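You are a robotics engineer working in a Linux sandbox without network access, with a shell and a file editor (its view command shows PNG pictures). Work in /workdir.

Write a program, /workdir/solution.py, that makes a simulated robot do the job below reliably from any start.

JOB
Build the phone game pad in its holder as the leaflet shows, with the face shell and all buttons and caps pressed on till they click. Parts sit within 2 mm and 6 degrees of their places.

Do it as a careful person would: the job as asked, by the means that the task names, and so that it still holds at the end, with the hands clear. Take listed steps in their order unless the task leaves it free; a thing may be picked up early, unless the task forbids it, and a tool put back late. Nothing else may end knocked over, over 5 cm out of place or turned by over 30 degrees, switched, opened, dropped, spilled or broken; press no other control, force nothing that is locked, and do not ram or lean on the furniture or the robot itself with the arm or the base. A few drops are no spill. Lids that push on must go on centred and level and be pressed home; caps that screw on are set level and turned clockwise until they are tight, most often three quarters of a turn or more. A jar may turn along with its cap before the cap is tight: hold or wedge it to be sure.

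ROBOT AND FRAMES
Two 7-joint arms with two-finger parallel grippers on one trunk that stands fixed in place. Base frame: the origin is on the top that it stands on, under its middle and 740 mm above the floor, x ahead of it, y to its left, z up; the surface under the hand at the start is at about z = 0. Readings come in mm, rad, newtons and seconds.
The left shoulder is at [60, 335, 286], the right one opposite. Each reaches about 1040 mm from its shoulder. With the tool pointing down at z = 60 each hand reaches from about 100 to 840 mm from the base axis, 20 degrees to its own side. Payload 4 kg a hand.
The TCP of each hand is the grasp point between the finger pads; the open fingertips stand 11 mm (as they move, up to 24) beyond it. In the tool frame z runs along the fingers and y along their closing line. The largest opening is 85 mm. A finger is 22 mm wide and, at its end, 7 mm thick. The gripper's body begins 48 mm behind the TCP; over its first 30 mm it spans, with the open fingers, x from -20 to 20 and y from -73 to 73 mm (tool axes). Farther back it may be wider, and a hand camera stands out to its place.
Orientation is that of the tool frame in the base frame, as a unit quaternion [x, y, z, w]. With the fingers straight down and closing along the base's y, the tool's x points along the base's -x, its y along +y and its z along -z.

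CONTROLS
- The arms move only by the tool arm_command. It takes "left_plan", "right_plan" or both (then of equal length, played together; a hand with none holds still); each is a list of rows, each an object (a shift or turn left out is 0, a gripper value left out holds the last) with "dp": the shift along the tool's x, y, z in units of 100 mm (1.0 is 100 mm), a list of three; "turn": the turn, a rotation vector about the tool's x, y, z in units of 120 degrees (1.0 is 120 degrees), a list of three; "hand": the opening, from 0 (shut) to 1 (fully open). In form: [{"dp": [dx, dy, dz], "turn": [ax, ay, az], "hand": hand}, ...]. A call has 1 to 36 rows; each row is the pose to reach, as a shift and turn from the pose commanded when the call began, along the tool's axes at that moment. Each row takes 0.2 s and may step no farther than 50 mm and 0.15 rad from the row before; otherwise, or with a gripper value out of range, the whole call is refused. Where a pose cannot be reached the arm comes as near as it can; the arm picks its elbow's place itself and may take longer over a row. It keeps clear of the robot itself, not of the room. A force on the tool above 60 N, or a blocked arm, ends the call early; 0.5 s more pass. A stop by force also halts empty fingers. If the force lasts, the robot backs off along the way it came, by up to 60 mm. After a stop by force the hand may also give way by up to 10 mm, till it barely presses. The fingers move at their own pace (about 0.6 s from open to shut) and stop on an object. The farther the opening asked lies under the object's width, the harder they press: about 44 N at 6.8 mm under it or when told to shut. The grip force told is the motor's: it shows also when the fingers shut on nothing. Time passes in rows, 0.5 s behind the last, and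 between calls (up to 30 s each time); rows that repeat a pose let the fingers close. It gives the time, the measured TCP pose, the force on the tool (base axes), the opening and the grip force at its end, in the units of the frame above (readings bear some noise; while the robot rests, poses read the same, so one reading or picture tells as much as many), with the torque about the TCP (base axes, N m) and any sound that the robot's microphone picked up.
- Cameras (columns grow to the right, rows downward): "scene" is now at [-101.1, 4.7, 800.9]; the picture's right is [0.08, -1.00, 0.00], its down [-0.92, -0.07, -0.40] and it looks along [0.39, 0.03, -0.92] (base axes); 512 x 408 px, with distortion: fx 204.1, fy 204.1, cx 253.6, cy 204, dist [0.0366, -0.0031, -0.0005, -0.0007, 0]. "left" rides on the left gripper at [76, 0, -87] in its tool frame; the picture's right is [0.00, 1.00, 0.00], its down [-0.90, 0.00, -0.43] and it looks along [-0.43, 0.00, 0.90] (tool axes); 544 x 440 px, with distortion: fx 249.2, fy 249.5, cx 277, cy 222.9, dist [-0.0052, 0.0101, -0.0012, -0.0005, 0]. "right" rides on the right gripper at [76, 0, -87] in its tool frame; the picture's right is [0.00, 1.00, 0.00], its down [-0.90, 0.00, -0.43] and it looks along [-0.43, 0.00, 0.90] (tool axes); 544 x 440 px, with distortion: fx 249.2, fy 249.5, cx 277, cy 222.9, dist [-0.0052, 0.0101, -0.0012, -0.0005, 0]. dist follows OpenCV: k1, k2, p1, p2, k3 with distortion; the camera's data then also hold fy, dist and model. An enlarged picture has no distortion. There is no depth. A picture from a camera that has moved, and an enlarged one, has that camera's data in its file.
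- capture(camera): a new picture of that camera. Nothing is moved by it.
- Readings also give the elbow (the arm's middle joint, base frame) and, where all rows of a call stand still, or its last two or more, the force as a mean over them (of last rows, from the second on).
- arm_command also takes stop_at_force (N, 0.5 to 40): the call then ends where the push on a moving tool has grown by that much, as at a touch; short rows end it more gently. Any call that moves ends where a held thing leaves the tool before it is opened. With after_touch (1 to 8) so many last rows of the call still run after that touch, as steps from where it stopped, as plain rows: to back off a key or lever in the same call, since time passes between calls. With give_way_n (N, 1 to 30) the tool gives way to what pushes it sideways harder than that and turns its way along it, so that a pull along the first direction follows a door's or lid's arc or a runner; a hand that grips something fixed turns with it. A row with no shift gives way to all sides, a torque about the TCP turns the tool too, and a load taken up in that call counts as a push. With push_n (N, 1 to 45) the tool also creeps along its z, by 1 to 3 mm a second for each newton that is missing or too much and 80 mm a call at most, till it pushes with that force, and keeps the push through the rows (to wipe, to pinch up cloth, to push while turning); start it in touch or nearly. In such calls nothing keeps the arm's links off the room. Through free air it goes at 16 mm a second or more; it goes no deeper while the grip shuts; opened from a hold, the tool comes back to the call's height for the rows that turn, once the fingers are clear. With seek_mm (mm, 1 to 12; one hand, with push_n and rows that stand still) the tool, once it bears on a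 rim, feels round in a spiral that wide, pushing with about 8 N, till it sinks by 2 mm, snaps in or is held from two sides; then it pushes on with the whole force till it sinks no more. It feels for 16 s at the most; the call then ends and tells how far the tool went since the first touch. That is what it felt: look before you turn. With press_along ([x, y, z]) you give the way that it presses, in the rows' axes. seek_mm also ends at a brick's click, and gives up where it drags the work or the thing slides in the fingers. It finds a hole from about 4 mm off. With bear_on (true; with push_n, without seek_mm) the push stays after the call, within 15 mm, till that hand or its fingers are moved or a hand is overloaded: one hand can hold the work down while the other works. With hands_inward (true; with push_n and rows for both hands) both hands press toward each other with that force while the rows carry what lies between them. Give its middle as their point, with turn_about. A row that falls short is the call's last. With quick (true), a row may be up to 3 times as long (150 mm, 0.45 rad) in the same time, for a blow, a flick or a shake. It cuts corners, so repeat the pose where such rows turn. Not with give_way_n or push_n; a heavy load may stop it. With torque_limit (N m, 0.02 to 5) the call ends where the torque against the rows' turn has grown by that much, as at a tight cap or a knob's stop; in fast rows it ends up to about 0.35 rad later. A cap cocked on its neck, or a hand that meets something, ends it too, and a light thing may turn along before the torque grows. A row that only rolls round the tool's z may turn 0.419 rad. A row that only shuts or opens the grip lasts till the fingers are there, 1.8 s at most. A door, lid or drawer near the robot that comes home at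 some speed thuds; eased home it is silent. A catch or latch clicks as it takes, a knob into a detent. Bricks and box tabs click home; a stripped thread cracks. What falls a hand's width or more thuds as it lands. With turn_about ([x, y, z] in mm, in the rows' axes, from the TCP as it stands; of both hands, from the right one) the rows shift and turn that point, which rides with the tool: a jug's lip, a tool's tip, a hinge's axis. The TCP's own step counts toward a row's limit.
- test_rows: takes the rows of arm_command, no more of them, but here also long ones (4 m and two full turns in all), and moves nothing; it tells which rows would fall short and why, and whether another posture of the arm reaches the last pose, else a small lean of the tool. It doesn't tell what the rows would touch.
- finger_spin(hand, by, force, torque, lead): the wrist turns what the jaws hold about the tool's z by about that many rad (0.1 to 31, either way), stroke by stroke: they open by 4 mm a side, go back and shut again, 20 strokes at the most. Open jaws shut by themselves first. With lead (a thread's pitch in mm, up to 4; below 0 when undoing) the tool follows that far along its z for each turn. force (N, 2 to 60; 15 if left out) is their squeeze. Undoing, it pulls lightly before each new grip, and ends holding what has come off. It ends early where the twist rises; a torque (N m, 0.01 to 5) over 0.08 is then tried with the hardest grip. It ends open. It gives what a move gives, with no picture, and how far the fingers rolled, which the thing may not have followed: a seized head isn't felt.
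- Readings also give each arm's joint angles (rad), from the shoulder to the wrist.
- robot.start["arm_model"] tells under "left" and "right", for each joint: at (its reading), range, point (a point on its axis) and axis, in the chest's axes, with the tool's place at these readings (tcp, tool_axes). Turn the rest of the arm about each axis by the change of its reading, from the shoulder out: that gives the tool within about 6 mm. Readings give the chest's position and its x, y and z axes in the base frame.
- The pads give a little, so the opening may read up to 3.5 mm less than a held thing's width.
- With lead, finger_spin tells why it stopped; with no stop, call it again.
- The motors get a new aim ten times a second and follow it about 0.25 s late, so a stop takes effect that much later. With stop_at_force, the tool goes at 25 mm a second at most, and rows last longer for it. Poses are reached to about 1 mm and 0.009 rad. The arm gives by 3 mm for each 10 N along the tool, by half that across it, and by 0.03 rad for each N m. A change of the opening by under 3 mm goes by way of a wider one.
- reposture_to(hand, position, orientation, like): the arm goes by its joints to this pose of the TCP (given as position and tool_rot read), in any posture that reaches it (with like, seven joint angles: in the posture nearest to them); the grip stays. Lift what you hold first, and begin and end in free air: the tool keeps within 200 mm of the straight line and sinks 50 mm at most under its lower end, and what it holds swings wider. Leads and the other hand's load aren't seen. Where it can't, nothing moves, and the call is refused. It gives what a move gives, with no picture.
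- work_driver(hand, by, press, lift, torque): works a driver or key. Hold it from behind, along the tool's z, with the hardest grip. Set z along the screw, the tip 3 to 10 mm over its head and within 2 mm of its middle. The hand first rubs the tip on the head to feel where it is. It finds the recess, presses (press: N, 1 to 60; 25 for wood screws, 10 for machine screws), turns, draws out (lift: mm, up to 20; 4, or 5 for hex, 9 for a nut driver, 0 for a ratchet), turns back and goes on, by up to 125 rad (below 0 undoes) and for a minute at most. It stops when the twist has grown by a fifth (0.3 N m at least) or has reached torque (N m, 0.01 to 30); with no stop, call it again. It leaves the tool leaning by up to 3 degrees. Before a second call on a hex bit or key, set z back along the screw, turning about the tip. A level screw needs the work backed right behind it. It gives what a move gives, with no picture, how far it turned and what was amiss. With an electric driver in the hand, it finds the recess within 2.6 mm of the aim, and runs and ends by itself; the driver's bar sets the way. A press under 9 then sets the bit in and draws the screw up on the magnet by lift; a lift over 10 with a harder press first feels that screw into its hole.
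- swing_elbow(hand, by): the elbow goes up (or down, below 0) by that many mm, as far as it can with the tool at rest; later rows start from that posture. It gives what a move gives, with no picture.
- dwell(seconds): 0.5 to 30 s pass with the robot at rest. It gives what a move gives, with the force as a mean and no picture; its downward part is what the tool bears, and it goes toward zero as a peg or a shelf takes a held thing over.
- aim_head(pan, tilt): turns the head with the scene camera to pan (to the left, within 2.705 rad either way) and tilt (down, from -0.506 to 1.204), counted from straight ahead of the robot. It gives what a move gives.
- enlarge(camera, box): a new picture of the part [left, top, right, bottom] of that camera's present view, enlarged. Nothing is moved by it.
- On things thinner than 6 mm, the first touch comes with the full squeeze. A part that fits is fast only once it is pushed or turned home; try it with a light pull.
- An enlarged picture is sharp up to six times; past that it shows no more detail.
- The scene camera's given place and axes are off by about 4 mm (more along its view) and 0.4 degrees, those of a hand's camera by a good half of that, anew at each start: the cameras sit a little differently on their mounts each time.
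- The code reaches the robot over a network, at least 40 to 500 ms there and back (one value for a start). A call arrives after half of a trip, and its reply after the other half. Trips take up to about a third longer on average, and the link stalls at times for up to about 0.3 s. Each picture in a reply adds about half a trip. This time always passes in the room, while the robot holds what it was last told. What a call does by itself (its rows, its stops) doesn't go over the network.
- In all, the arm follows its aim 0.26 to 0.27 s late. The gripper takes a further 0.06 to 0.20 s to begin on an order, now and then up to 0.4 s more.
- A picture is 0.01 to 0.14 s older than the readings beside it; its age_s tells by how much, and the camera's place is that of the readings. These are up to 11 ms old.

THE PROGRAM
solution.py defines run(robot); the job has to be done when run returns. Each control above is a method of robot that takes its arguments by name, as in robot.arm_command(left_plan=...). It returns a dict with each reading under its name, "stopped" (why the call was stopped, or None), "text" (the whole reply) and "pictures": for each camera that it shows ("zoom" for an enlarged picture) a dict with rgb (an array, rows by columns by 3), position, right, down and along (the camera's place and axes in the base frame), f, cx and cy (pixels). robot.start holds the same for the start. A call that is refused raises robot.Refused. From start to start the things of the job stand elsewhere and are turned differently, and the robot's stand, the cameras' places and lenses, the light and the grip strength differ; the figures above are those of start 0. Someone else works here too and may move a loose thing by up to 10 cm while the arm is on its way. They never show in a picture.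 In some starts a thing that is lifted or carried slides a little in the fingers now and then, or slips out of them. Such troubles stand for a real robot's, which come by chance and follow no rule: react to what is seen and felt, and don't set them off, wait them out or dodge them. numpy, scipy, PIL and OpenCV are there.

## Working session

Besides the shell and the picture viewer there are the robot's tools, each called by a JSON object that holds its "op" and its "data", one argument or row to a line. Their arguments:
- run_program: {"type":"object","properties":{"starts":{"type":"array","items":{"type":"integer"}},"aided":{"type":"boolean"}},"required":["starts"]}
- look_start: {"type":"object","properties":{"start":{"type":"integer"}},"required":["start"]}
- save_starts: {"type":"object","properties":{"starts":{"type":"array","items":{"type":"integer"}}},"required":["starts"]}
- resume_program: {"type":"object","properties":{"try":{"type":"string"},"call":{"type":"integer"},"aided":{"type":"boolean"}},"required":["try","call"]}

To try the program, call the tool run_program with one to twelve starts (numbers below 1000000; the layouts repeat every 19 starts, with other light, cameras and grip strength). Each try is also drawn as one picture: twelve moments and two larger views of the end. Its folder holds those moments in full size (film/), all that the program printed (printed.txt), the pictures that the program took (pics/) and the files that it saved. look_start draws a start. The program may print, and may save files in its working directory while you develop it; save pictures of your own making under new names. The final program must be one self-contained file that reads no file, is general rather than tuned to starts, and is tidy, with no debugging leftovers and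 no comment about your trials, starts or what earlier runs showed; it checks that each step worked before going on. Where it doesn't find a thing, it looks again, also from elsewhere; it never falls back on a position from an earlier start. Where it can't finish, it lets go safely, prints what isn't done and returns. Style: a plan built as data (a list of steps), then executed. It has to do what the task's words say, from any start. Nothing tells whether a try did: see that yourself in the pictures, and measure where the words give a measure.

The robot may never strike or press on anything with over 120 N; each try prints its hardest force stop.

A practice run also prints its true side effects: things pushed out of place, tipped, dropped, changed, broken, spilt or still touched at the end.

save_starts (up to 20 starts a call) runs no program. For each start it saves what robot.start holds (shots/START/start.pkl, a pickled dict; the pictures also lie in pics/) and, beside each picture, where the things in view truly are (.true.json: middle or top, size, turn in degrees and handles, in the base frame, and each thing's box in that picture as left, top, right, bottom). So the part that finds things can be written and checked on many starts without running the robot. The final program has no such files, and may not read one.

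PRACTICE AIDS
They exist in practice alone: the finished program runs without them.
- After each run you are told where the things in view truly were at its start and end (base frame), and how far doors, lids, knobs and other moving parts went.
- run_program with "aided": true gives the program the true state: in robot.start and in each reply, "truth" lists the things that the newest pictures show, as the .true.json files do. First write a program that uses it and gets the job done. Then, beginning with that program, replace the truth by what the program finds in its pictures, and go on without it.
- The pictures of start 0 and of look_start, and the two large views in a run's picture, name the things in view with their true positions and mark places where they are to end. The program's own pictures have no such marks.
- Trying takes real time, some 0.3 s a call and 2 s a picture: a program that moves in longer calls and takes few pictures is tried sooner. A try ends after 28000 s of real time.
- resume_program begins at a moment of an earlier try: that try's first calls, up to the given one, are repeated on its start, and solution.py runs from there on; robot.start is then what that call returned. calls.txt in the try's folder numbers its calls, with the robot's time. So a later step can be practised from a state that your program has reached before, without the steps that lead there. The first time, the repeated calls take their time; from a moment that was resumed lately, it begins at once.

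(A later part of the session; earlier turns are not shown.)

```bash
cd /workdir && cat src/a_head.py src/b_parts.py
```

```text
"""Builds the phone game pad in its holder, step by step as the leaflet shows.

Lengths are in mm and angles in rad; poses are 4 x 4 matrices in the base frame.
A part's frame has its origin in the middle of its underside. In the built pad, x runs
toward the play buttons and y away from the thumb sticks.
"""
import re
from collections import Counter, namedtuple
from contextlib import contextmanager
from copy import copy
from dataclasses import dataclass, replace
from functools import lru_cache
from itertools import islice, product, takewhile
from operator import itemgetter, lt

import cv2
import numpy as np
from numpy.lib.stride_tricks import sliding_window_view
from scipy import ndimage
from scipy.sparse.csgraph import dijkstra
from scipy.spatial import ConvexHull
from scipy.spatial.transform import Rotation

PI = np.pi
DOWN = np.diag([1.0, -1.0, -1.0, 1.0])
first = itemgetter(0)
np.set_printoptions(suppress=True, precision=2, linewidth=160)  #D
RECORD, CASES = [], []  #D


def log(*words):  #D
    print(' ', *[('%.2f' % w) if isinstance(w, (float, np.floating)) else w for w in words], flush=True)  #D


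class Trouble(Exception):
    """Something did not go as it should."""


class Refusal(Trouble):
    """A move or call is not possible; nothing has moved."""


class Slip(Trouble):
    """The held thing has left the fingers."""


class Overdue(Exception):
    """The time allowed for the job has run out."""


# ---------------------------------------------------------------- geometry

def pose(x=0.0, y=0.0, z=0.0, yaw=0.0):
    c, s = np.cos(yaw), np.sin(yaw)
    return np.array([[c, -s, 0, x], [s, c, 0, y], [0, 0, 1, z], [0, 0, 0, 1.0]])


def twist(v):
    """The pose made of the shift v[:3] and the rotation vector v[3:]."""
    m = np.eye(4)
    m[:3, 3] = v[:3]
    m[:3, :3] = cv2.Rodrigues(np.array(v[3:6], float))[0]
    return m


def lean(angle):
    """The turn about y that tips z toward x."""
    return twist([0, 0, 0, 0, angle, 0])


def untwist(m):
    return np.r_[m[:3, 3], Rotation.from_matrix(m[:3, :3]).as_rotvec()]


def inv(m):
    return np.linalg.inv(m)


def between(a, b, share):
    return a @ twist(share * untwist(inv(a) @ b))


def carry(m, points):
    return np.asarray(points, float) @ m[:3, :3].T + m[:3, 3]


def yaw_of(m):
    return np.arctan2(m[1, 0], m[0, 0])


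def tilt_of(m):
    return np.arccos(np.clip(m[2, 2], -1, 1))


def wrap(angle, period=2 * PI):
    return (angle + period / 2) % period - period / 2


def norm(v):
    return np.linalg.norm(v, axis=-1)


def apart(a, b):
    """The level distance of two poses."""
    return norm(a[:2, 3] - b[:2, 3])


def rounded(length, width, radius=0.0, x=0.0, y=0.0):
    """The outline of a rectangle with round corners, anticlockwise."""
    points = []
    for k, (sx, sy) in enumerate(((1, 1), (-1, 1), (-1, -1), (1, -1))):
        for a in np.linspace(0, PI / 2, 7 if radius > 1.5 else 2) + k * PI / 2:
            points.append((x + sx * (length / 2 - radius) + radius * np.cos(a),
                           y + sy * (width / 2 - radius) + radius * np.sin(a)))
    points = np.array(points)
    return points[norm(points - np.roll(points, 1, 0)) > 1e-6]


def circle(radius, x=0.0, y=0.0, corners=24):
    a = np.arange(corners) * 2 * PI / corners
    return np.c_[x + radius * np.cos(a), y + radius * np.sin(a)]


def bounds_of(points, margin=0.0):
    """The lowest and the highest corner of the box round the points."""
    return (points.min(0) - margin).tolist(), (points.max(0) + margin).tolist()


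class Prism:
    """A solid over a convex outline, from one height to another."""

    def __init__(self, outline, low, high):
        self.outline, self.low, self.high = outline, low, high
        side = np.roll(outline, -1, 0) - outline
        out = np.c_[side[:, 1], -side[:, 0], np.zeros(len(side))] / norm(side)[:, None]
        self.normals = np.r_[out, [[0, 0, 1], [0, 0, -1]]]
        self.offsets = np.r_[(out[:, :2] * outline).sum(1), high, -low]
        self.corners = np.array([(*p, z) for z in (low, high) for p in outline])
        self.bounds = bounds_of(self.corners)

    def at(self, place):
        """The same solid, moved to a pose."""
        moved = copy(self)
        moved.normals = self.normals @ place[:3, :3].T
        moved.offsets = self.offsets + moved.normals @ place[:3, 3]
        moved.corners = carry(place, self.corners)
        moved.bounds = bounds_of(moved.corners)
        return moved

    def distance(self, points):
        """About how far the points lie outside."""
        d = points @ self.normals.T - self.offsets
        side, end = d[..., :-2].max(-1), d[..., -2:].max(-1)
        return np.where((side > 0) & (end > 0), np.hypot(side, end), np.maximum(side, end))

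    def hides(self, points, eye, margin=-0.3):
        """Whether the solid, grown by the margin, stands between the points and the eye."""
        depth = self.offsets + margin - points @ self.normals.T
        rate = (eye - points) @ self.normals.T
        t = depth / np.where(np.abs(rate) < 1e-9, 1e-9, rate)
        enter = np.where(rate < -1e-9, t, 0).max(-1)
        leave = np.where(rate >= -1e-9, t, 1).min(-1)
        return enter < leave


def box(x0, x1, y0, y1, z0, z1):
    return Prism(np.array([(x0, y0), (x1, y0), (x1, y1), (x0, y1)], float), z0, z1)


def rod(a, b, radius, beyond=0.0):
    """A round bar from a to b that reaches a little beyond both."""
    a, b = np.array(a, float), np.array(b, float)
    along = (b - a) / norm(b - a)
    side = np.cross(along, np.eye(3)[np.abs(along).argmin()])
    side /= norm(side)
    place = np.eye(4)
    place[:3] = np.c_[side, np.cross(along, side), along, a]
    return Prism(circle(radius * 1.02, corners=12), -beyond, norm(b - a) + beyond).at(place)


def clearance(points, solids, enough):
    """The least distance of the points from the solids, up to as much as is enough."""
    low, high = bounds_of(points, enough)
    near = [s for s in solids if all(map(lt, s.bounds[0], high)) and all(map(lt, low, s.bounds[1]))]
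    return min([enough] + [s.distance(points).min() for s in near])


def grid(*axes):
    return np.stack(np.meshgrid(*axes, indexing='ij'), -1)


def rim(outline, z, facing=0, closed=True, gap=1.5):
    """Sample points along a level edge, as rows of place, direction and two sides from which it is seen.

    Facing 1 marks an edge that is seen only from outside the outline, -1 only from inside.
    """
    ends = np.r_[outline, outline[:1]] if closed else np.asarray(outline, float)
    way = np.r_[0, np.cumsum(norm(np.diff(ends, axis=0)))]
    count = max(int(way[-1] / gap), 2)
    s = (np.arange(count) + 0.5) * way[-1] / count
    k = np.searchsorted(way, s) - 1
    along = np.c_[(ends[k + 1] - ends[k]) / (way[k + 1] - way[k])[:, None], np.zeros(count)]
    place = np.c_[ends[k], np.full(count, z)] + along * (s - way[k])[:, None]
    side = facing * np.cross(along, [0, 0, 1]) + [0, 0, facing == 0]
    return np.c_[place, along, side, side]


def line(x0, y0, x1, y1, z, facing=0, gap=1.5):
    return rim([(x0, y0), (x1, y1)], z, facing, False, gap)


def mirrored(edge):
    """The edge with its three mirror images about the x and y axes."""
    return np.vstack([edge * np.tile([sx, sy, 1], 4) for sx in (1, -1) for sy in (1, -1)])


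class Piece(Prism):
    """A convex piece of a thing in one tint, with sample points on its edges and its faces."""

    def __init__(self, corners, tint, gap):
        hull = ConvexHull(corners)
        planes = hull.equations[np.unique(hull.equations.round(4) + 0, axis=0, return_index=True)[1]]
        self.corners, self.tint, self.normals, self.offsets = corners, tint, planes[:, :3], -planes[:, 3]
        edges = []
        for (face, k), other in np.ndenumerate(hull.neighbors):
            sides, (a, b) = hull.equations[[face, other], :3], corners[np.delete(hull.simplices[face], k)]
            if other > face and sides[0] @ sides[1] < 0.9999:
                count = round(norm(b - a) / gap)
                edges += [np.r_[a + (b - a) * (n + 0.5) / count, (b - a) / norm(b - a), sides.ravel()] for n in range(count)]
        self.edges = np.reshape(edges, (-1, 12))
        step = 1.5 * gap
        points = grid(*[np.arange(low - 0.37 * step, high + step, step) for low, high in zip(corners.min(0), corners.max(0))])
        points = points.reshape(-1, 3)
        heights = points @ self.normals.T - self.offsets
        near, face = np.nonzero(np.abs(heights) < step / 2)
        points = points[near] - heights[near, face, None] * self.normals[face]
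        on_face = (points @ self.normals.T - self.offsets).max(1) < 1e-3
        self.faces = np.c_[points, step ** 2 * self.normals[face]][on_face]


# ---------------------------------------------------------------- the parts

# A tint is a colour against the mat's, in logarithms: brightness, then red and blue less green.
WHITE, SILVER, GREY = (0.48, 0.10, 0.05), (0.31, 0.09, 0.07), (-0.07, 0.09, 0.11)
SLATE, BLACK, GREEN = (-0.40, 0.10, 0.11), (-0.68, 0.11, 0.08), (-0.27, -0.50, -0.27)
ORANGE, BRASS, RED = (-0.05, 0.63, -0.65), (-0.15, 0.32, -0.75), (-0.65, 1.10, 0.0)
BLUE, GOLD = (0.40, -0.15, 0.15), (0.30, 0.28, -1.25)
NEUTRAL = np.float32([0.10, 0.07])


# A way to take a part: the frame in which the fingertips close along y, the width between them,
# and the knob that they close on, if not on the whole part.
Span = namedtuple('Span', 'frame width knob')


def across(turn, width, tip, knob=None):
    """The span for a turn of the hand, with the fingertips at this height over the part's underside."""
    x, y = (0, 0) if knob is None else knob.outline.mean(0)
    return Span(pose(x, y, tip, turn), width, knob)


@dataclass(eq=False)
class Shape:
    """A kind of thing: what it looks like and how the fingers can take it."""
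    name: str
    body: Prism                   # a solid that encloses it
    solids: list                  # what stands up from it, hiding edges or barring fingers
    edges: list                   # those that show well when it stands upright
    patches: list                 # tints, each with points that have it; the main one first
    period: float = 2 * PI        # the turn that maps it on itself; 0 if it is round
    spans: list = None            # the best first
    rest: float = 0.0             # the height of the stand that it comes on
    even: tuple = ()              # sets of points that look even only if it lies the right way round
    pieces: list = None           # its convex pieces, each as corners and tint
    floor: list = None            # the solids from which the others stand up
    plain: bool = False           # whether only a bevel tells its underside from its top

    def __post_init__(self):
        self.edges = np.vstack(self.edges)
        self.height, self.radius = self.body.high, norm(self.body.outline).max()
        self.large, self.flat = bool(self.radius > 50), bool(self.height < self.radius / 2)
        self.pieces = [Piece(corners, tint, max(0.7, self.radius / 20))
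                       for corners, tint in self.pieces or [(self.body.corners, self.patches[0][0])]]
        self.floor = [self.body] if self.floor is None else self.floor
        self.points = np.vstack([piece.corners for piece in self.pieces])
        self.middle = (self.points.min(0) + self.points.max(0)) / 2
        self.size, self.area = norm(self.points - self.middle).max(), ConvexHull(self.points).area / 4
        self.overturn = pose(*self.middle) @ DOWN @ pose(*-self.middle)
        self.tumbled = copy(self)     # as it shows from any side
        if not self.large:
            self.tumbled.solids, self.tumbled.edges = self.pieces, np.vstack([piece.edges for piece in self.pieces])


def spots(outline, z):
    return np.c_[outline, np.full(len(outline), z)]


def bevelled(length, width, radius, low, high, bevel):
    """The corners of a rounded block with a bevel round its underside."""
    return np.vstack([spots(rounded(length - 2 * inset, width - 2 * inset, max(radius - inset, 0)), z)
                      for inset, z in ((bevel, low), (0, low + bevel), (0, high))])


def block(name, length, width, radius, height, bevel, tint, tip, marks=()):
    """A plain part with a bevel round its underside, and maybe coloured marks on its top."""
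    body = Prism(rounded(length, width, radius), 0, height)
    gap = np.clip(length / 25, 0.5, 1)
    edges = [rim(body.outline, height, 0, gap=gap), rim(body.outline, bevel, 1, gap=gap)]
    patches = [(tint, spots(body.outline[::2] * 0.5, height))]
    patches += [(mark, spots((outline + (outline.min(0) + outline.max(0)) / 2) / 2, height)) for outline, mark in marks]
    pieces = [(bevelled(length, width, radius, 0, height, bevel), tint)]
    pieces += [(np.r_[spots(outline, height - 0.1), spots(outline, height + 0.05)], mark) for outline, mark in marks]
    return Shape(name, body, [body], edges, patches, 2 * PI if marks else PI * (length > width),
                 [across(0, width, tip), across(PI / 2, length, tip)], pieces=pieces, plain=not marks)


def holder_shape():
    plate = rounded(200, 110, 7)
    walls = [Prism(rounded(45, 4.7, 0, x, y), 12, 17.6) for x in (-52.7, 52.7) for y in (-32.9, 32.9)]
    walls += [Prism(rounded(4.7, 61, 0, x, 0), 12, 17.6) for x in (-72.9, 72.9)]
    edges = [rim(plate, 12, -1, gap=4),
             *[mirrored(line(74, 35.3, 31, 35.3, z, facing)) for z, facing in ((17.6, -1), (12, 1))],
             *[mirrored(line(75.25, 0, 75.25, 34, z, facing)) for z, facing in ((17.6, -1), (12, 1))]]
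    patches = [(SLATE, spots(rounded(176, 88, 9), 12)), (ORANGE, mirrored(line(35, 33, 70, 33, 17, gap=8))[:, :3])]
    return Shape('holder', Prism(plate, 0, 12), walls, edges, patches, PI)


def lower_shape():
    outline = rounded(139.6, 59.6, 19.8)
    posts = [Prism(circle(3, x, y), 2, 12) for x in (-29, 29) for y in (-22, 22)]
    pins = [Prism(circle(2.1, x, -22), 12, 17.5) for x in (-29, 29)]
    edges = [rim(outline, 10.4, -1, gap=2.5), rim(rounded(140, 60, 20), 0.3, 1, gap=2.5),
             rim(rounded(136, 56, 18), 2, -1, gap=2.5),
             mirrored(line(21.4, 0, 21.4, 14, 2, -1)), mirrored(line(22.9, 0, 22.9, 15, 4.4, -1)),
             mirrored(line(21, 14.4, 12, 14.4, 2, -1)), mirrored(line(22, 15.9, 12, 15.9, 4.4, -1)),
             mirrored(line(50, 12.4, 39, 12.4, 2, -1)), mirrored(line(52, 13.9, 37, 13.9, 4.4, -1)),
             np.vstack([rim(p.outline, 12, 0, gap=1) for p in posts])]
    tops = [spots(np.r_[circle(1, x, 22), circle(2, x, 22)], 12) for x in (-29, 29)]
    wall = spots(rounded(138, 58, 19), 8.4)
    floor = [Prism(outline, 0, 2.5)] + [rod(a, b, 2) for a, b in zip(wall, np.roll(wall, 1, 0))]
    return Shape('lower shell', Prism(outline, 0, 12), posts + pins, edges, [(GREY, spots(rounded(116, 16, 8), 2))],
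                 spans=[across(0, 60, 2.5)], even=tops, pieces=[(Prism(outline, 0, 10.4).corners, GREY)], floor=floor)


def board_shape():
    outline = rounded(135, 55, 18)
    switches = [Prism(rounded(13.5, 5.5, 0, x, y), 1.6, 6.6) for x, y in ((-34, 22.5), (0, 14), (34, 22.5))]
    brackets = [Prism(rounded(19.8, 19.8, 0, x, -12), 1.6, 4.2) for x in (-16.3, 16.3)]
    edges = [rim(outline, 1.5, -1, gap=2.5), rim(outline, 0, 1, gap=2.5),
             *[rim(s.outline, 6.6, 0, gap=1) for s in switches],
             *[rim(circle(2.6, x, -22), 1.6, 0, gap=1) for x in (-29, 29)],
             *[rim(circle(2.4, x, -2), 4, 0, gap=1) for x in (-46, 46)]]
    slab = Prism(outline, 0, 1.6)
    spans = [across(0, 55, -3.5), across(PI / 2, 13.5, 2.4, switches[1]), across(0, 5.5, 2.4, switches[1])]
    return Shape('circuit board', Prism(outline, 0, 6.6), switches + brackets, edges,
                 [(GREEN, spots(rounded(126, 44, 16), 1.6))], spans=spans, rest=11,
                 pieces=[(slab.corners, GREEN)], floor=[slab])


def face_shape():
    holes = [rounded(23.2, 7.2, 2.5, -34, 22.4), rounded(23.2, 7.2, 2.5, 34, 22.4), rounded(14.8, 8.8, 4.3, 0, 13.9),
             circle(6, -16.4, -12), circle(6, 16.4, -12), circle(6.4, -45.8, -2)]
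    buttons = [(34.4, -2), (46, 9.6), (57.6, -2), (46, -13.6)]
    outline = rounded(140, 60, 20)
    edges = [rim(outline, 16, 0, gap=2.5), *[rim(h, 15.8, 1) for h in holes], *[rim(h, 13.4, -1) for h in holes],
             *[rim(circle(7.1, *b), 16.4) for b in buttons]]
    patches = [(WHITE, spots([(x, 4) for x in range(-30, 21, 5)] + [(x, -25) for x in range(-45, 46, 15)], 16))]
    return Shape('face shell', Prism(outline, 0, 16.4), [], edges, patches, spans=[across(0, 60, 5)])


def motor_shape():
    base, clamp = Prism(rounded(12, 24, 0.8), 0, 2.5), Prism(rounded(12, 8, 0.8, 0, -4), 0, 9.7)
    edges = [rim(base.outline, 0.4, 1, gap=0.7), rim(base.outline, 2.2, -1, gap=0.7), rim(clamp.outline, 9.4, gap=0.7)]
    patches = [(BLACK, spots(rounded(7, 4, 1, 0, -4), 9.7)), (BRASS, spots(rounded(4, 2, 0.5, 0, 8), 8))]
    solids = [base, clamp, rod((0, -11, 5.3), (0, 11.3, 5.3), 4.1)]
    pieces = [(base.corners, BLACK), (clamp.corners, BLACK), (rod((0, -11, 5.3), (0, 4, 5.3), 4.1).corners, SILVER),
              (rod((0, 6, 5.3), (0, 11, 5.3), 4.1).corners, BRASS)]
    return Shape('rumble motor', Prism(base.outline, 0, 9.7), solids, edges, patches,
                 spans=[across(PI / 2, 12, 4.5), across(0, 24, 4.5)], pieces=pieces, floor=[])


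def stick_shape():
    cube = Prism(rounded(15.7, 15.7, 0.6), 0, 8)
    edges = [rim(cube.outline, 7.8, gap=0.7), rim(cube.outline, 0.4, 1, gap=0.7), rim(circle(5.5), 8, gap=0.7)]
    patches = [(SILVER, spots(rounded(12.5, 12.5, 0.8), 8)), (ORANGE, spots(circle(3.8, corners=8), 8))]
    solids = [cube, Prism(circle(2), 8, 16)]
    pieces = [(cube.corners, SILVER), (solids[1].corners, WHITE), (Prism(circle(5.5), 7.2, 8.05).corners, ORANGE)]
    return Shape('stick module', Prism(cube.outline, 0, 16), solids, edges, patches, PI / 2, [across(0, 16, 4)],
                 pieces=pieces, floor=[])


def rubber_shape():
    body = Prism(circle(16.5, corners=48), 0, 5)
    edges = [rim(body.outline, 5, gap=1), rim(body.outline, 0, 1, gap=1), rim(circle(2.7), 5, gap=0.7)]
    return Shape('contact rubber', body, [body], edges, [(BLUE, spots(circle(10, corners=8), 5))],
                 0, [across(0, 33, 1)], rest=11)


def cap_shape():
    disc = Prism(circle(9, corners=48), 7, 14.6)
    edges = [rim(disc.outline, 14.2, -1, gap=0.7), rim(disc.outline, 7, 1, gap=0.7)]
    pieces = [(bevelled(17.9, 17.9, 8.95, 7.5, 14.6, 0.7), BLACK), (Prism(circle(4.5), 0, 8.5).corners, BLACK)]
    return Shape('thumb cap', Prism(circle(9), 0, 14.6), [disc], edges, [(BLACK, spots(circle(6, corners=8), 14.6))],
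                 0, [across(0, 18, 8.5)], pieces=pieces)


def cross_shape():
    arms = [Prism(rounded(24.6, 8.1, 1), 9.2, 14.6), Prism(rounded(8.1, 24.6, 1), 9.2, 14.6)]
    edges = np.vstack([rim(arm.outline, z, facing, gap=0.7) for arm in arms for z, facing in ((14.45, -1), (9.2, 1))])
    return Shape('direction cross', Prism(circle(13), 0, 14.6), arms, [edges[np.abs(edges[:, :2]).max(1) > 4.5]],
                 [(BLACK, spots(circle(9, corners=4), 14.6))], PI / 2, [across(0, 25, 9.8), across(PI / 4, 22.5, 9.8)],
                 pieces=[(s.corners, BLACK) for s in arms + [Prism(circle(5.6), 0, 9.7)]], floor=[])


HOLDER, LOWER, BOARD, FACE = holder_shape(), lower_shape(), board_shape(), face_shape()
BATTERY = block('battery', 41.7, 27.7, 2, 7.6, 0.5, WHITE, 2.8, [(np.minimum(rounded(41.7, 27.7, 2), (-16.3, 14)), GOLD)])
MOTOR, STICK, RUBBER, CAP, CROSS = motor_shape(), stick_shape(), rubber_shape(), cap_shape(), cross_shape()
BAR = block('shoulder bar', 22, 6.2, 2.2, 11.6, 0.75, ORANGE, 7.0)
HOME = block('home button', 13.8, 7.8, 3.7, 10.8, 0.85, RED, 6.0)
TEAL = block('teal button', 10, 10, 5, 11.6, 0.9, (0.13, -0.85, 0.03), 7.0)
PURPLE = block('purple button', 10, 10, 5, 11.6, 0.9, (-0.48, 0.54, 0.80), 7.0)
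YELLOW = block('yellow button', 10, 10, 5, 11.6, 0.9, GOLD, 7.0)
PINK = block('pink button', 10, 10, 5, 11.6, 0.9, (0.0, 0.52, 0.27), 7.0)


# ---------------------------------------------------------------- the plan

@dataclass(eq=False)
class Step:
    shape: Shape
    onto: Shape
    seat: np.ndarray              # in the frame of the part that it goes onto
    depth: float                  # the height over the seat at which it starts to fit in
    let_go: float = 0.0           # the height over the seat at which the fingers let go of it
    press: float = 0.0            # the force that presses it on, if it has to click


PLAN = [
    Step(LOWER, HOLDER, pose(0, 0, 12), 6),
    Step(BATTERY, LOWER, pose(0, 0, 2), 3),
    Step(MOTOR, LOWER, pose(-44.5, 0, 2.2), 3),
    Step(MOTOR, LOWER, pose(44.5, 0, 2.2), 3),
    Step(BOARD, LOWER, pose(0, 0, 12.5), 6, 2.0),
    Step(RUBBER, BOARD, pose(-46, -2, 1.6), 3),
    Step(RUBBER, BOARD, pose(46, -2, 1.6), 3),
    Step(STICK, BOARD, pose(-16.3, -12, 1.9), 3),
    Step(STICK, BOARD, pose(16.3, -12, 1.9), 3),
    Step(FACE, LOWER, pose(0, 0, 10.8), 11, 0.0, 15),
    Step(HOME, FACE, pose(0, 13.9, 9.4), 7, 3.0, 8),
    Step(BAR, FACE, pose(-34, 22.4, 8.8), 7.5, 2.8, 8),
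    Step(BAR, FACE, pose(34, 22.4, 8.8), 7.5, 2.8, 8),
    Step(PURPLE, FACE, pose(46, 9.6, 9.3), 7, 2.3, 8),
    Step(TEAL, FACE, pose(34.4, -2, 9.3), 7, 2.3, 8),
    Step(PINK, FACE, pose(46, -13.6, 9.3), 7, 2.3, 8),
    Step(YELLOW, FACE, pose(57.6, -2, 9.3), 7, 2.3, 8),
    Step(CROSS, FACE, pose(-45.8, -2, 9.3), 7, 0.0, 8),
    Step(CAP, FACE, pose(-16.35, -12, 13.0), 7, 0.0, 8),
    Step(CAP, FACE, pose(16.35, -12, 13.0), 7, 0.0, 8),
]
```

```bash
cd /workdir && cat src/d_robot.py src/e_table.py
```

```text
# ---------------------------------------------------------------- the robot

WIDEST = 85.0
PATIENCE = 3000.0                 # the seconds after which the job is given up
MAST = [Prism(circle(52), 0, 70), box(-60, 62, -33, 33, 0, 135), rod((0, 0, 130), (-210, 0, 750), 24)]


def fingertip(width):
    """How far the fingertips stand beyond the TCP at this opening."""
    return min(23.8, np.sqrt(58.5 ** 2 - (width / 2 - 5) ** 2) - 34.2)


def skin(solid, gap):
    """Points all over the surface of a solid that is much like a box."""
    points = grid(*[np.linspace(a, b, int(np.ceil((b - a) / gap)) + 1) for a, b in zip(*solid.bounds)]).reshape(-1, 3)
    return np.unique(np.r_[points[np.abs(solid.distance(points)) < 0.01], solid.corners].round(3), axis=0)


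Hand = namedtuple('Hand', 'solids fingers body')


@lru_cache(None)
def hand_model(width):
    """The hand at an opening, in the tool's frame: its solids, and points on fingers and body."""
    tip, half = fingertip(width), width / 2
    knuckle = 58 + 15 * width / WIDEST
    end = circle(5, 6, tip - 5, 12)[:4]
    pad = Prism(np.r_[[(-11, tip - 36), (11, tip - 36)], end, end[::-1] * (-1, 1)], 0, 7.3)
    fingers = [pad.at(twist([0, y, 0, PI / 2, 0, 0])) for y in (half + 7.3, -half)]
    fingers += [box(-7.5, 7.5, y, y + 6.4, tip - 36, tip - 5.6) for y in (half + 7.3, -half - 13.7)]
    links = [box(-14, 14, y, y + 24, -48, tip - 34) for y in (half, -half - 24)]
    body = [box(-20, 20, -knuckle, knuckle, -78, -42), box(-36, 36, -50, 50, -145, -78)]
    camera = [box(40, 92, -56, 56, -108, -74), box(36, 92, -25, 25, -150, -108)]
    return Hand(fingers + links + body, np.vstack([skin(s, 3.8) for s in fingers]),
                np.vstack([skin(s, 14) for s in links + body + camera]))


class Arm:
    """One arm with its hand and camera: what it can reach, and its moves."""

    def __init__(self, rig, side):
        self.rig, self.side = rig, side
        start = rig.robot.start
        model, chest = start['arm_model'][side], np.array(start['chest position'])
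        self.zero, self.limits = np.array(model['at']), np.array(model['range'])
        self.pivots, self.axes = model['point'] + chest, model['axis'] / norm(model['axis'])[:, None]
        self.flange = np.eye(4)
        self.flange[:3] = np.c_[np.transpose(model['tool_axes']), model['tcp'] + chest]
        self.base = self.pivots[0, :2]
        self.outward = np.sign(self.base[1])
        self.lens = View(start['pictures'][side])
        self.mount = inv(self.tool) @ self.lens.told       # the camera's pose in the tool's frame
        self.correction = np.eye(4)       # of the camera's place on its mount
        self.offset = np.eye(4)           # between the camera's told place and the tool's readings
        self.aim = self.tool              # the pose last commanded
        self.holder = None                # where this arm has the holder
        self.mat = None                   # the mat's colour in its camera
        self.parked = self.joints

    def read(self, name):
        return np.array(self.rig.readings[self.side + '_' + name], float)

    @property
    def tool(self):
        place = np.eye(4)
        place[:3] = np.c_[Rotation.from_quat(self.read('tool_rot')).as_matrix(), self.read('position')]
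        return place

    @property
    def joints(self):
        return self.read('joint angles')

    @property
    def width(self):
        return float(np.clip(self.read('grip_width'), 0, WIDEST))

    def forward(self, joints):
        """The tool's pose, and the joints' pivots and axes, in a posture."""
        place, pivots, axes = np.eye(4), [], []
        for pivot, axis, angle in zip(self.pivots, self.axes, joints - self.zero):
            pivots.append(carry(place, pivot))
            axes.append(place[:3, :3] @ axis)
            turn = twist([0, 0, 0, *axis * angle])
            turn[:3, 3] = pivot - carry(turn, pivot)
            place = place @ turn
        return place @ self.flange, np.array(pivots), np.array(axes)

    def may_reach(self, target):
        """Whether the wrist would be neither too near the shoulder nor too far from it."""
        return 235 < norm(carry(target, [0, 0, -310]) - [*self.base, self.pivots[1, 2]]) < 725

    def bearing(self, point):
        """The direction in which a point lies from the arm's base."""
        return np.arctan2(point[1] - self.base[1], point[0] - self.base[0])

    def posture(self, target):
        """The joint angles that reach a pose with the elbow up, or None."""
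        if not self.may_reach(target):
            return None
        bearing = self.bearing(carry(target, [0, 0, -310]))
        sense = -self.outward
        joints = np.array([sense * bearing, 0.4, 0, 1.9, 0, 0.9, sense * wrap(yaw_of(target) - bearing)])
        for _ in range(25):
            tool, pivots, axes = self.forward(joints)
            error = np.r_[(target - tool)[:3, 3] / 300, untwist(target @ inv(tool))[3:], -joints[2]]
            if np.abs(error).max() < 3e-4:
                if np.cos(joints[4]) < 0:
                    joints[4:] = joints[4] + PI, -joints[5], joints[6] + PI
                joints[4:] = wrap(joints[4:])
                inside = (joints > self.limits[:, 0] + 0.02) & (joints < self.limits[:, 1] - 0.02)
                return joints if inside.all() and abs(joints[6]) < 2.9 else None
            slope = np.r_[np.cross(axes, tool[:3, 3] - pivots).T / 300, axes.T, np.eye(7)[2:3]]
            change = np.linalg.solve(slope.T @ slope + 1e-5 * np.eye(7), slope.T @ error)
            joints += change / max(1, np.abs(change).max() / 0.5)
        return None

    def bones(self, joints):
        """The tool's pose, and the ends of the links: base, shoulder, elbow, wrist and hand."""
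        tool, pivots, _ = self.forward(joints)
        ends = [[*self.base, 0], [*self.base, pivots[1, 2]], pivots[3], pivots[5], carry(tool, [0, 0, -175])]
        return tool, np.array(ends)

    def solids(self, joints):
        """The links from the base on, and the hand, in a posture."""
        tool, ends = self.bones(joints)
        links = [rod(a, b, radius, 0.9 * radius) for a, b, radius in zip(ends, ends[1:], (47, 56, 52, 47))]
        return links + [s.at(tool) for s in hand_model(round(self.width)).solids]

    def command(self, name, **arguments):
        try:
            return self.rig.call(name, **arguments)
        finally:
            self.aim = self.tool

    def send(self, poses, width=None, **options):
        """Runs one call through the poses; tells why it ended early, if it did."""
        back = inv(self.aim)
        rows = [{'dp': (v[:3] / 100).tolist(), 'turn': (v[3:] / np.radians(120)).tolist()}
                for v in (untwist(back @ p) for p in poses)]
        if width is not None:
            rows[0]['hand'] = float(np.clip(width / WIDEST, 0, 1))
        reply = self.command('arm_command', **{self.side + '_plan': rows}, **options)
        if any('out of reach' in key for key in reply):
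            raise Trouble('the %s arm falls short' % self.side)
        if not reply['stopped'] and 'push_n' not in options:
            self.aim = between(poses[-1], self.tool, 0.3)
        return reply['stopped']

    def way(self, target, step):
        """The poses on the straight way to a target."""
        change = untwist(inv(self.aim) @ target)
        count = int(np.clip(np.ceil(max(norm(change[:3]) / step, norm(change[3:]) / 0.1)), 1, 36))
        return [between(self.aim, target, (k + 1) / count) for k in range(count)]

    def move(self, target, step=20, width=None):
        stopped = self.send(self.way(target, step), width)
        if stopped:
            raise Trouble('the %s arm stopped: %s' % (self.side, stopped))

    def settle(self, target, within=0.4):
        """Moves to a pose and corrects the level error that is left."""
        for _ in range(4):
            self.move(target)
            if apart(self.tool, target) < within:
                break

    def feel(self, target, force, step=3):
        """Moves toward a pose till the push has grown by the force; tells whether it has."""
        return bool(self.send(self.way(target, step), stop_at_force=force))

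    def seek(self):
        """Feels round for the place at which the held thing sinks in."""
        self.send([self.aim] * 2, push_n=10, seek_mm=3)

    def open_to(self, width):
        self.send([self.aim], width)

    def swing(self, joints, target):
        """Goes by the joints to a posture and its pose, in stages if the robot refuses it at one go."""
        try:
            reply = self.command('reposture_to', hand=self.side, position=target[:3, 3].tolist(), like=joints.tolist(),
                                 orientation=Rotation.from_matrix(target[:3, :3]).as_quat().tolist())
        except Refusal:
            halfway = (self.joints + joints) / 2
            log('refused', self.joints, joints)  #D
            if np.abs(joints - halfway).max() < 0.15:
                raise
            self.swing(halfway, self.forward(halfway)[0])
            return self.swing(joints, target)
        if reply['stopped']:
            raise Trouble('the %s arm stopped: %s' % (self.side, reply['stopped']))

    def sight(self, tool):
        """The view that the camera would have with the tool at a pose."""
        view = copy(self.lens)
        view.camera = tool @ self.mount
        view.blockers = [s.at(tool) for s in hand_model(round(self.width)).solids]
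        return view

    def look(self, points):
        """An enlarged picture of these points."""
        sight = self.sight(self.tool)
        view = View(self.rig.enlarge(self.side, sight, points))
        view.camera = self.offset @ view.told @ self.correction
        view.blockers = sight.blockers
        RECORD.append((self.side, self.tool, self.width, cv2.imencode('.jpg', view.rgb, [1, 95, cv2.IMWRITE_JPEG_SAMPLING_FACTOR, cv2.IMWRITE_JPEG_SAMPLING_FACTOR_444])[1], view.told, view.camera, view.f, view.centre))  #D
        return view


KEYS = {'truth', 'left_mean force', 'right_mean force'}  #D


class Rig:
    """The whole robot, with its newest readings."""

    def __init__(self, robot):
        self.robot, self.readings = robot, dict(robot.start)
        self.arms = [Arm(self, 'left'), Arm(self, 'right')]
        self.sounds = []
        self.deadline = robot.start['clock'] + PATIENCE
        KEYS.update(robot.start)  #D

    def call(self, name, **arguments):
        if self.readings['clock'] > self.deadline:
            raise Overdue('the job takes too long')
        try:
            reply = getattr(self.robot, name)(**arguments)
        except self.robot.Refused as refusal:
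            raise Refusal('%s was refused: %s' % (name, refusal))
        self.readings.update(reply)
        self.sounds += re.findall('snap|pop', str(reply.get('heard', '')))
        self.calls = getattr(self, 'calls', 0) + 1  #D
        news = {k: reply[k] for k in set(reply) - KEYS if not any(w in k for w in ('joints allow', 'times; it has', 'stopped (', 'stopped in row', 'taken'))}  #D
        if news:  #D
            log('>>', news)  #D
        if reply['stopped'] and 'as much as was asked' not in reply['stopped']:  #D
            log('>> stopped', reply['stopped'][:250])  #D
        if 'left the tool' in (reply['stopped'] or ''):
            raise Slip('the part slipped out of the fingers')
        return reply

    def other(self, arm):
        return self.arms[arm is self.arms[0]]

    def enlarge(self, camera, view, points):
        """The enlarged picture of that part of a camera's view in which the points lie."""
        uv = np.clip(view.project(points), 0, view.size)
        zoom = np.clip(((uv.max(0) - uv.min(0) + 12) / view.size).max(), 1 / 6, 1)
        half = view.size * zoom / 2
        middle = np.clip((uv.min(0) + uv.max(0)) / 2, half, view.size - half)
        frame = [int(round(v)) for v in (*middle - half, *middle + half)]
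        return self.call('enlarge', camera=camera, box=frame)['pictures']['zoom']


# ---------------------------------------------------------------- the table

@dataclass(eq=False)
class Thing:
    shape: Shape
    place: np.ndarray
    astray: bool = False          # it has toppled or lies on something
    doubtful: bool = False        # it may have toppled, and has to be looked at from several sides

    @property
    def body(self):
        return self.shape.body.at(self.place)

    @property
    def middle(self):
        return carry(self.place, self.shape.middle)

    def solids(self, finely):
        shape = self.shape
        solids = shape.floor + shape.solids if finely else [shape.body] + [s for s in shape.solids if s.high > shape.height]
        return [solid.at(self.place) for solid in solids]

    def overlaps(self, other):
        """Whether the two could not both lie where they are thought to."""
        def intrudes(a, b):
            middle = carry(inv(b.place), a.place[:3, 3]) * [1, 1, 0] + [0, 0, 1]
            return b.shape.body.distance(middle) < a.shape.spans[0].width / 2 - 1
        twins = self.shape is other.shape and apart(self.place, other.place) < 15
        return twins or intrudes(self, other) or intrudes(other, self)


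def largest(marks):
    """The largest connected run or patch of the marks."""
    labels, count = ndimage.label(marks)
    if not count:
        raise Trouble('the head camera does not show the work place')
    return labels == np.bincount(labels[marks]).argmax()


def footprints(solids, margin):
    """The cells of the table that lie under these solids or within the margin."""
    mask = np.zeros(CELL_X.shape, np.uint8)
    for solid in solids:
        cells = ((ASIDE, AHEAD) - solid.corners[:, 1::-1]) / 2
        cv2.fillConvexPoly(mask, cv2.convexHull(np.int32(cells)), 1)
    return cv2.dilate(mask, np.ones((margin + 1, margin + 1))) > 0


class Table:
    """What is known of the work place, at first from a view of the head camera."""

    def __init__(self, view):
        self.mat = self.find_mat(view)
        back, left = CELL_X[self.mat].max(), CELL_Y[self.mat].max()
        walls = [box(back + 15, 2000, -2000, 2000, 0, 2000), box(-2000, 2000, left + 15, 2000, 0, 2000)]
        self.tall = MAST + walls + [self.find_leaflet(view)]
        self.holder = self.find_holder(view)
        self.rests = {}           # for the shapes that come on a stand, its solids
        self.loose = []
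        self.built = {}           # for each step done, its part's pose in the holder's frame
        self.checked = set()      # the steps whose parts are known to sit as they should
        self.mistaken = []        # sightings that a closer look did not bear out
        self.traces = {}          # for each shape of which a part may have toppled, where that was last seen
        self.unseen = self.mat.copy()

    @staticmethod
    def find_mat(view):
        near = (CELL_X > 0) & (CELL_X < 650)
        view.level(near & (CELL_X < 450) & (np.abs(CELL_Y) < 350))
        across = (view.plain & near).sum(0) > 0.25 * (view.free & near).sum(0) + 3
        across = largest(ndimage.binary_closing(ndimage.binary_opening(across, iterations=5), iterations=15))
        along = largest(view.plain[:, across].sum(1) > 0.15 * view.free[:, across].sum(1))
        return along[:, None] & across

    def find_leaflet(self, view):
        """A solid round the leaflet, which leans back from its foot."""
        paper = np.pad(view.tints[..., 0] > 0.2, ((1, 0), (0, 0)), constant_values=True)
        paper = ndimage.binary_fill_holes(paper)[1:] & self.mat & (CELL_X > 350)
        paper = ndimage.maximum_filter(largest(ndimage.minimum_filter(paper, 41)), 41)
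        cells = np.c_[CELL_X[paper], CELL_Y[paper]]
        left, right = (cells[(cells @ (-1, side)).argmax()] for side in (0.5, -0.5))
        (dx, dy), half = left - right, norm(left - right) / 2 + 3
        upright = pose(*(left + right) / 2, 0, np.arctan2(-dx, dy)) @ twist([0, 0, 0, PI / 2, 0, 0])
        return Prism(np.array([(-3, 0), (195, 0), (195, 270), (125, 270)]), -half, half).at(upright)

    @staticmethod
    def find_holder(view):
        """The holder's pose; its side for the thumb sticks faces the robot."""
        score, place = max(view.sightings(HOLDER, 3), key=lambda s: s[0], default=(0, None))
        if score < 0.3:
            raise Trouble('the holder is not seen')
        return pose(*place[:2, 3], 0, wrap(yaw_of(place) + PI / 2, PI) - PI / 2)

    @property
    def stands(self):
        return sum(self.rests.values(), [])

    def fixed(self, finely=False):
        pad = [s for step, place in self.built.items() for s in Thing(step.shape, self.holder @ place).solids(finely)]
        return self.tall + pad + [s.at(self.holder) for s in [HOLDER.body] + HOLDER.solids]

    def solids(self, but=None):
        """All solids but those of one thing; if that is astray, they follow the shapes closely."""
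        finely = but is not None and but.astray
        loose = [s for thing in self.loose if thing is not but for s in thing.solids(finely and thing.shape.large)]
        return self.fixed(finely) + self.stands + loose

    def seat(self, step):
        """A step's seat in the holder's frame."""
        return next((place for done, place in self.built.items() if done.shape is step.onto), np.eye(4)) @ step.seat

    def pending(self):
        return [step for step in PLAN if step not in self.built]

    def undone(self):
        return [step for step in PLAN if step not in self.checked]

    def has(self, thing):
        """Whether a part of this shape is known to be there already."""
        known = self.loose + [Thing(step.shape, self.holder @ place) for step, place in self.built.items()]
        return any(other.shape is thing.shape and norm(other.middle - thing.middle) < 5 for other in known)

    def seats(self, thing, step):
        """Whether a thing lies in a step's seat, though maybe not pressed home."""
        off = inv(self.holder @ self.seat(step)) @ thing.place
        turn = wrap(yaw_of(off), thing.shape.period) if thing.shape.period else 0
        return (thing.shape is step.shape and norm(off[:2, 3]) < 1.6 and abs(turn) < 0.1
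                and abs(off[2, 3]) < 1.5 + 3 * (step.press > 0) and tilt_of(off) < 0.01 + 1.5 / thing.shape.radius)

    def shake(self):
        """Counts the parts that lie open and loose on the pad as not checked."""
        self.checked -= {*takewhile(lambda step: not (step.press or step.shape.large), reversed(self.built))}

    def missing(self):
        return Counter(step.shape for step in self.pending()) - Counter(thing.shape for thing in self.loose)

    def distractions(self):
        """The known solids that could be taken for a lost part, numbered from 1, and with 0 those that may hide them."""
        pad = [Thing(step.shape, self.holder @ place) for step, place in self.built.items()]
        solids = [thing.body for thing in self.loose + [thing for thing in pad if not thing.shape.large]]
        solids += MAST[:2] + self.tall[-1:] + self.stands + [wall.at(self.holder) for wall in HOLDER.solids]
        return [*enumerate(solids, 1)] + [(0, s.at(thing.place)) for thing in pad if thing.shape.large for s in thing.shape.floor]

    def thing_at(self, shape, place):
        """The thing for a pose that was found from several sides."""
        lowest, middle = carry(place, shape.points)[:, 2].min(), carry(place, shape.middle)
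        on_stand = shape.rest and abs(lowest - shape.rest) < 3 and clearance(middle[None], self.rests.get(shape, []), 12) < 12
        if tilt_of(place) < (0.05 if shape.large else 0.35) and (lowest < 3.5 or on_stand):
            return Thing(shape, pose(*middle[:2], shape.rest if on_stand else 0, yaw_of(place)))
        return Thing(shape, pose(z=-lowest if lowest < 2 else 0) @ place, astray=True)

    def find_parts(self, view):
        """Adds those of the missing parts that the view shows, the large ones and those on stands first."""
        view.free &= self.mat
        view.cover(self.fixed(), 2)
        if view.free.sum() < 500:
            return
        self.unseen &= ~ndimage.binary_erosion(view.free, iterations=5)
        view.level(view.free)
        for early in (True, False):
            view.cover([thing.body for thing in self.loose] + ([] if early else self.stands), 4)
            found = [(score, Thing(shape, place, doubtful=shape in self.traces))
                     for shape, count in self.missing().items() if (shape.large or shape.rest > 0) == early
                     for score, place in view.sightings(shape, count + 5)]
            for score, thing in sorted(found, key=lambda f: -f[0]):
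                known = self.loose + [t for t in self.mistaken if t.shape is thing.shape]
                if score > 0.4 and self.missing()[thing.shape] and not any(thing.overlaps(t) for t in known):
                    self.loose.append(thing)
            self.note_stands()

    def note_stands(self):
        """The board comes on two ribs and the rubbers on two rails; these stay when the parts are taken."""
        board, rubbers = ([t.place for t in self.loose if t.shape is s and t.place[2, 3] == s.rest] for s in (BOARD, RUBBER))
        for place in board:
            ribs = [box(x - 3, x + 3, -23, 23, -8, 0) for x in (-36, 36)]
            self.rests[BOARD] = [s.at(place) for s in [box(-65, 65, -25, 25, -11, -8)] + ribs]
        if len(rubbers) == 2 and apart(*rubbers) < 90:
            middle, (dx, dy) = (rubbers[0] + rubbers[1])[:2, 3] / 2, (rubbers[0] - rubbers[1])[:2, 3]
            rails = [box(-53, 53, y - 3, y + 3, 3, 11) for y in (-10, 10)]
            self.rests[RUBBER] = [s.at(pose(*middle, 0, np.arctan2(dy, dx))) for s in [box(-56, 56, -18, 18, 0, 3)] + rails]
```

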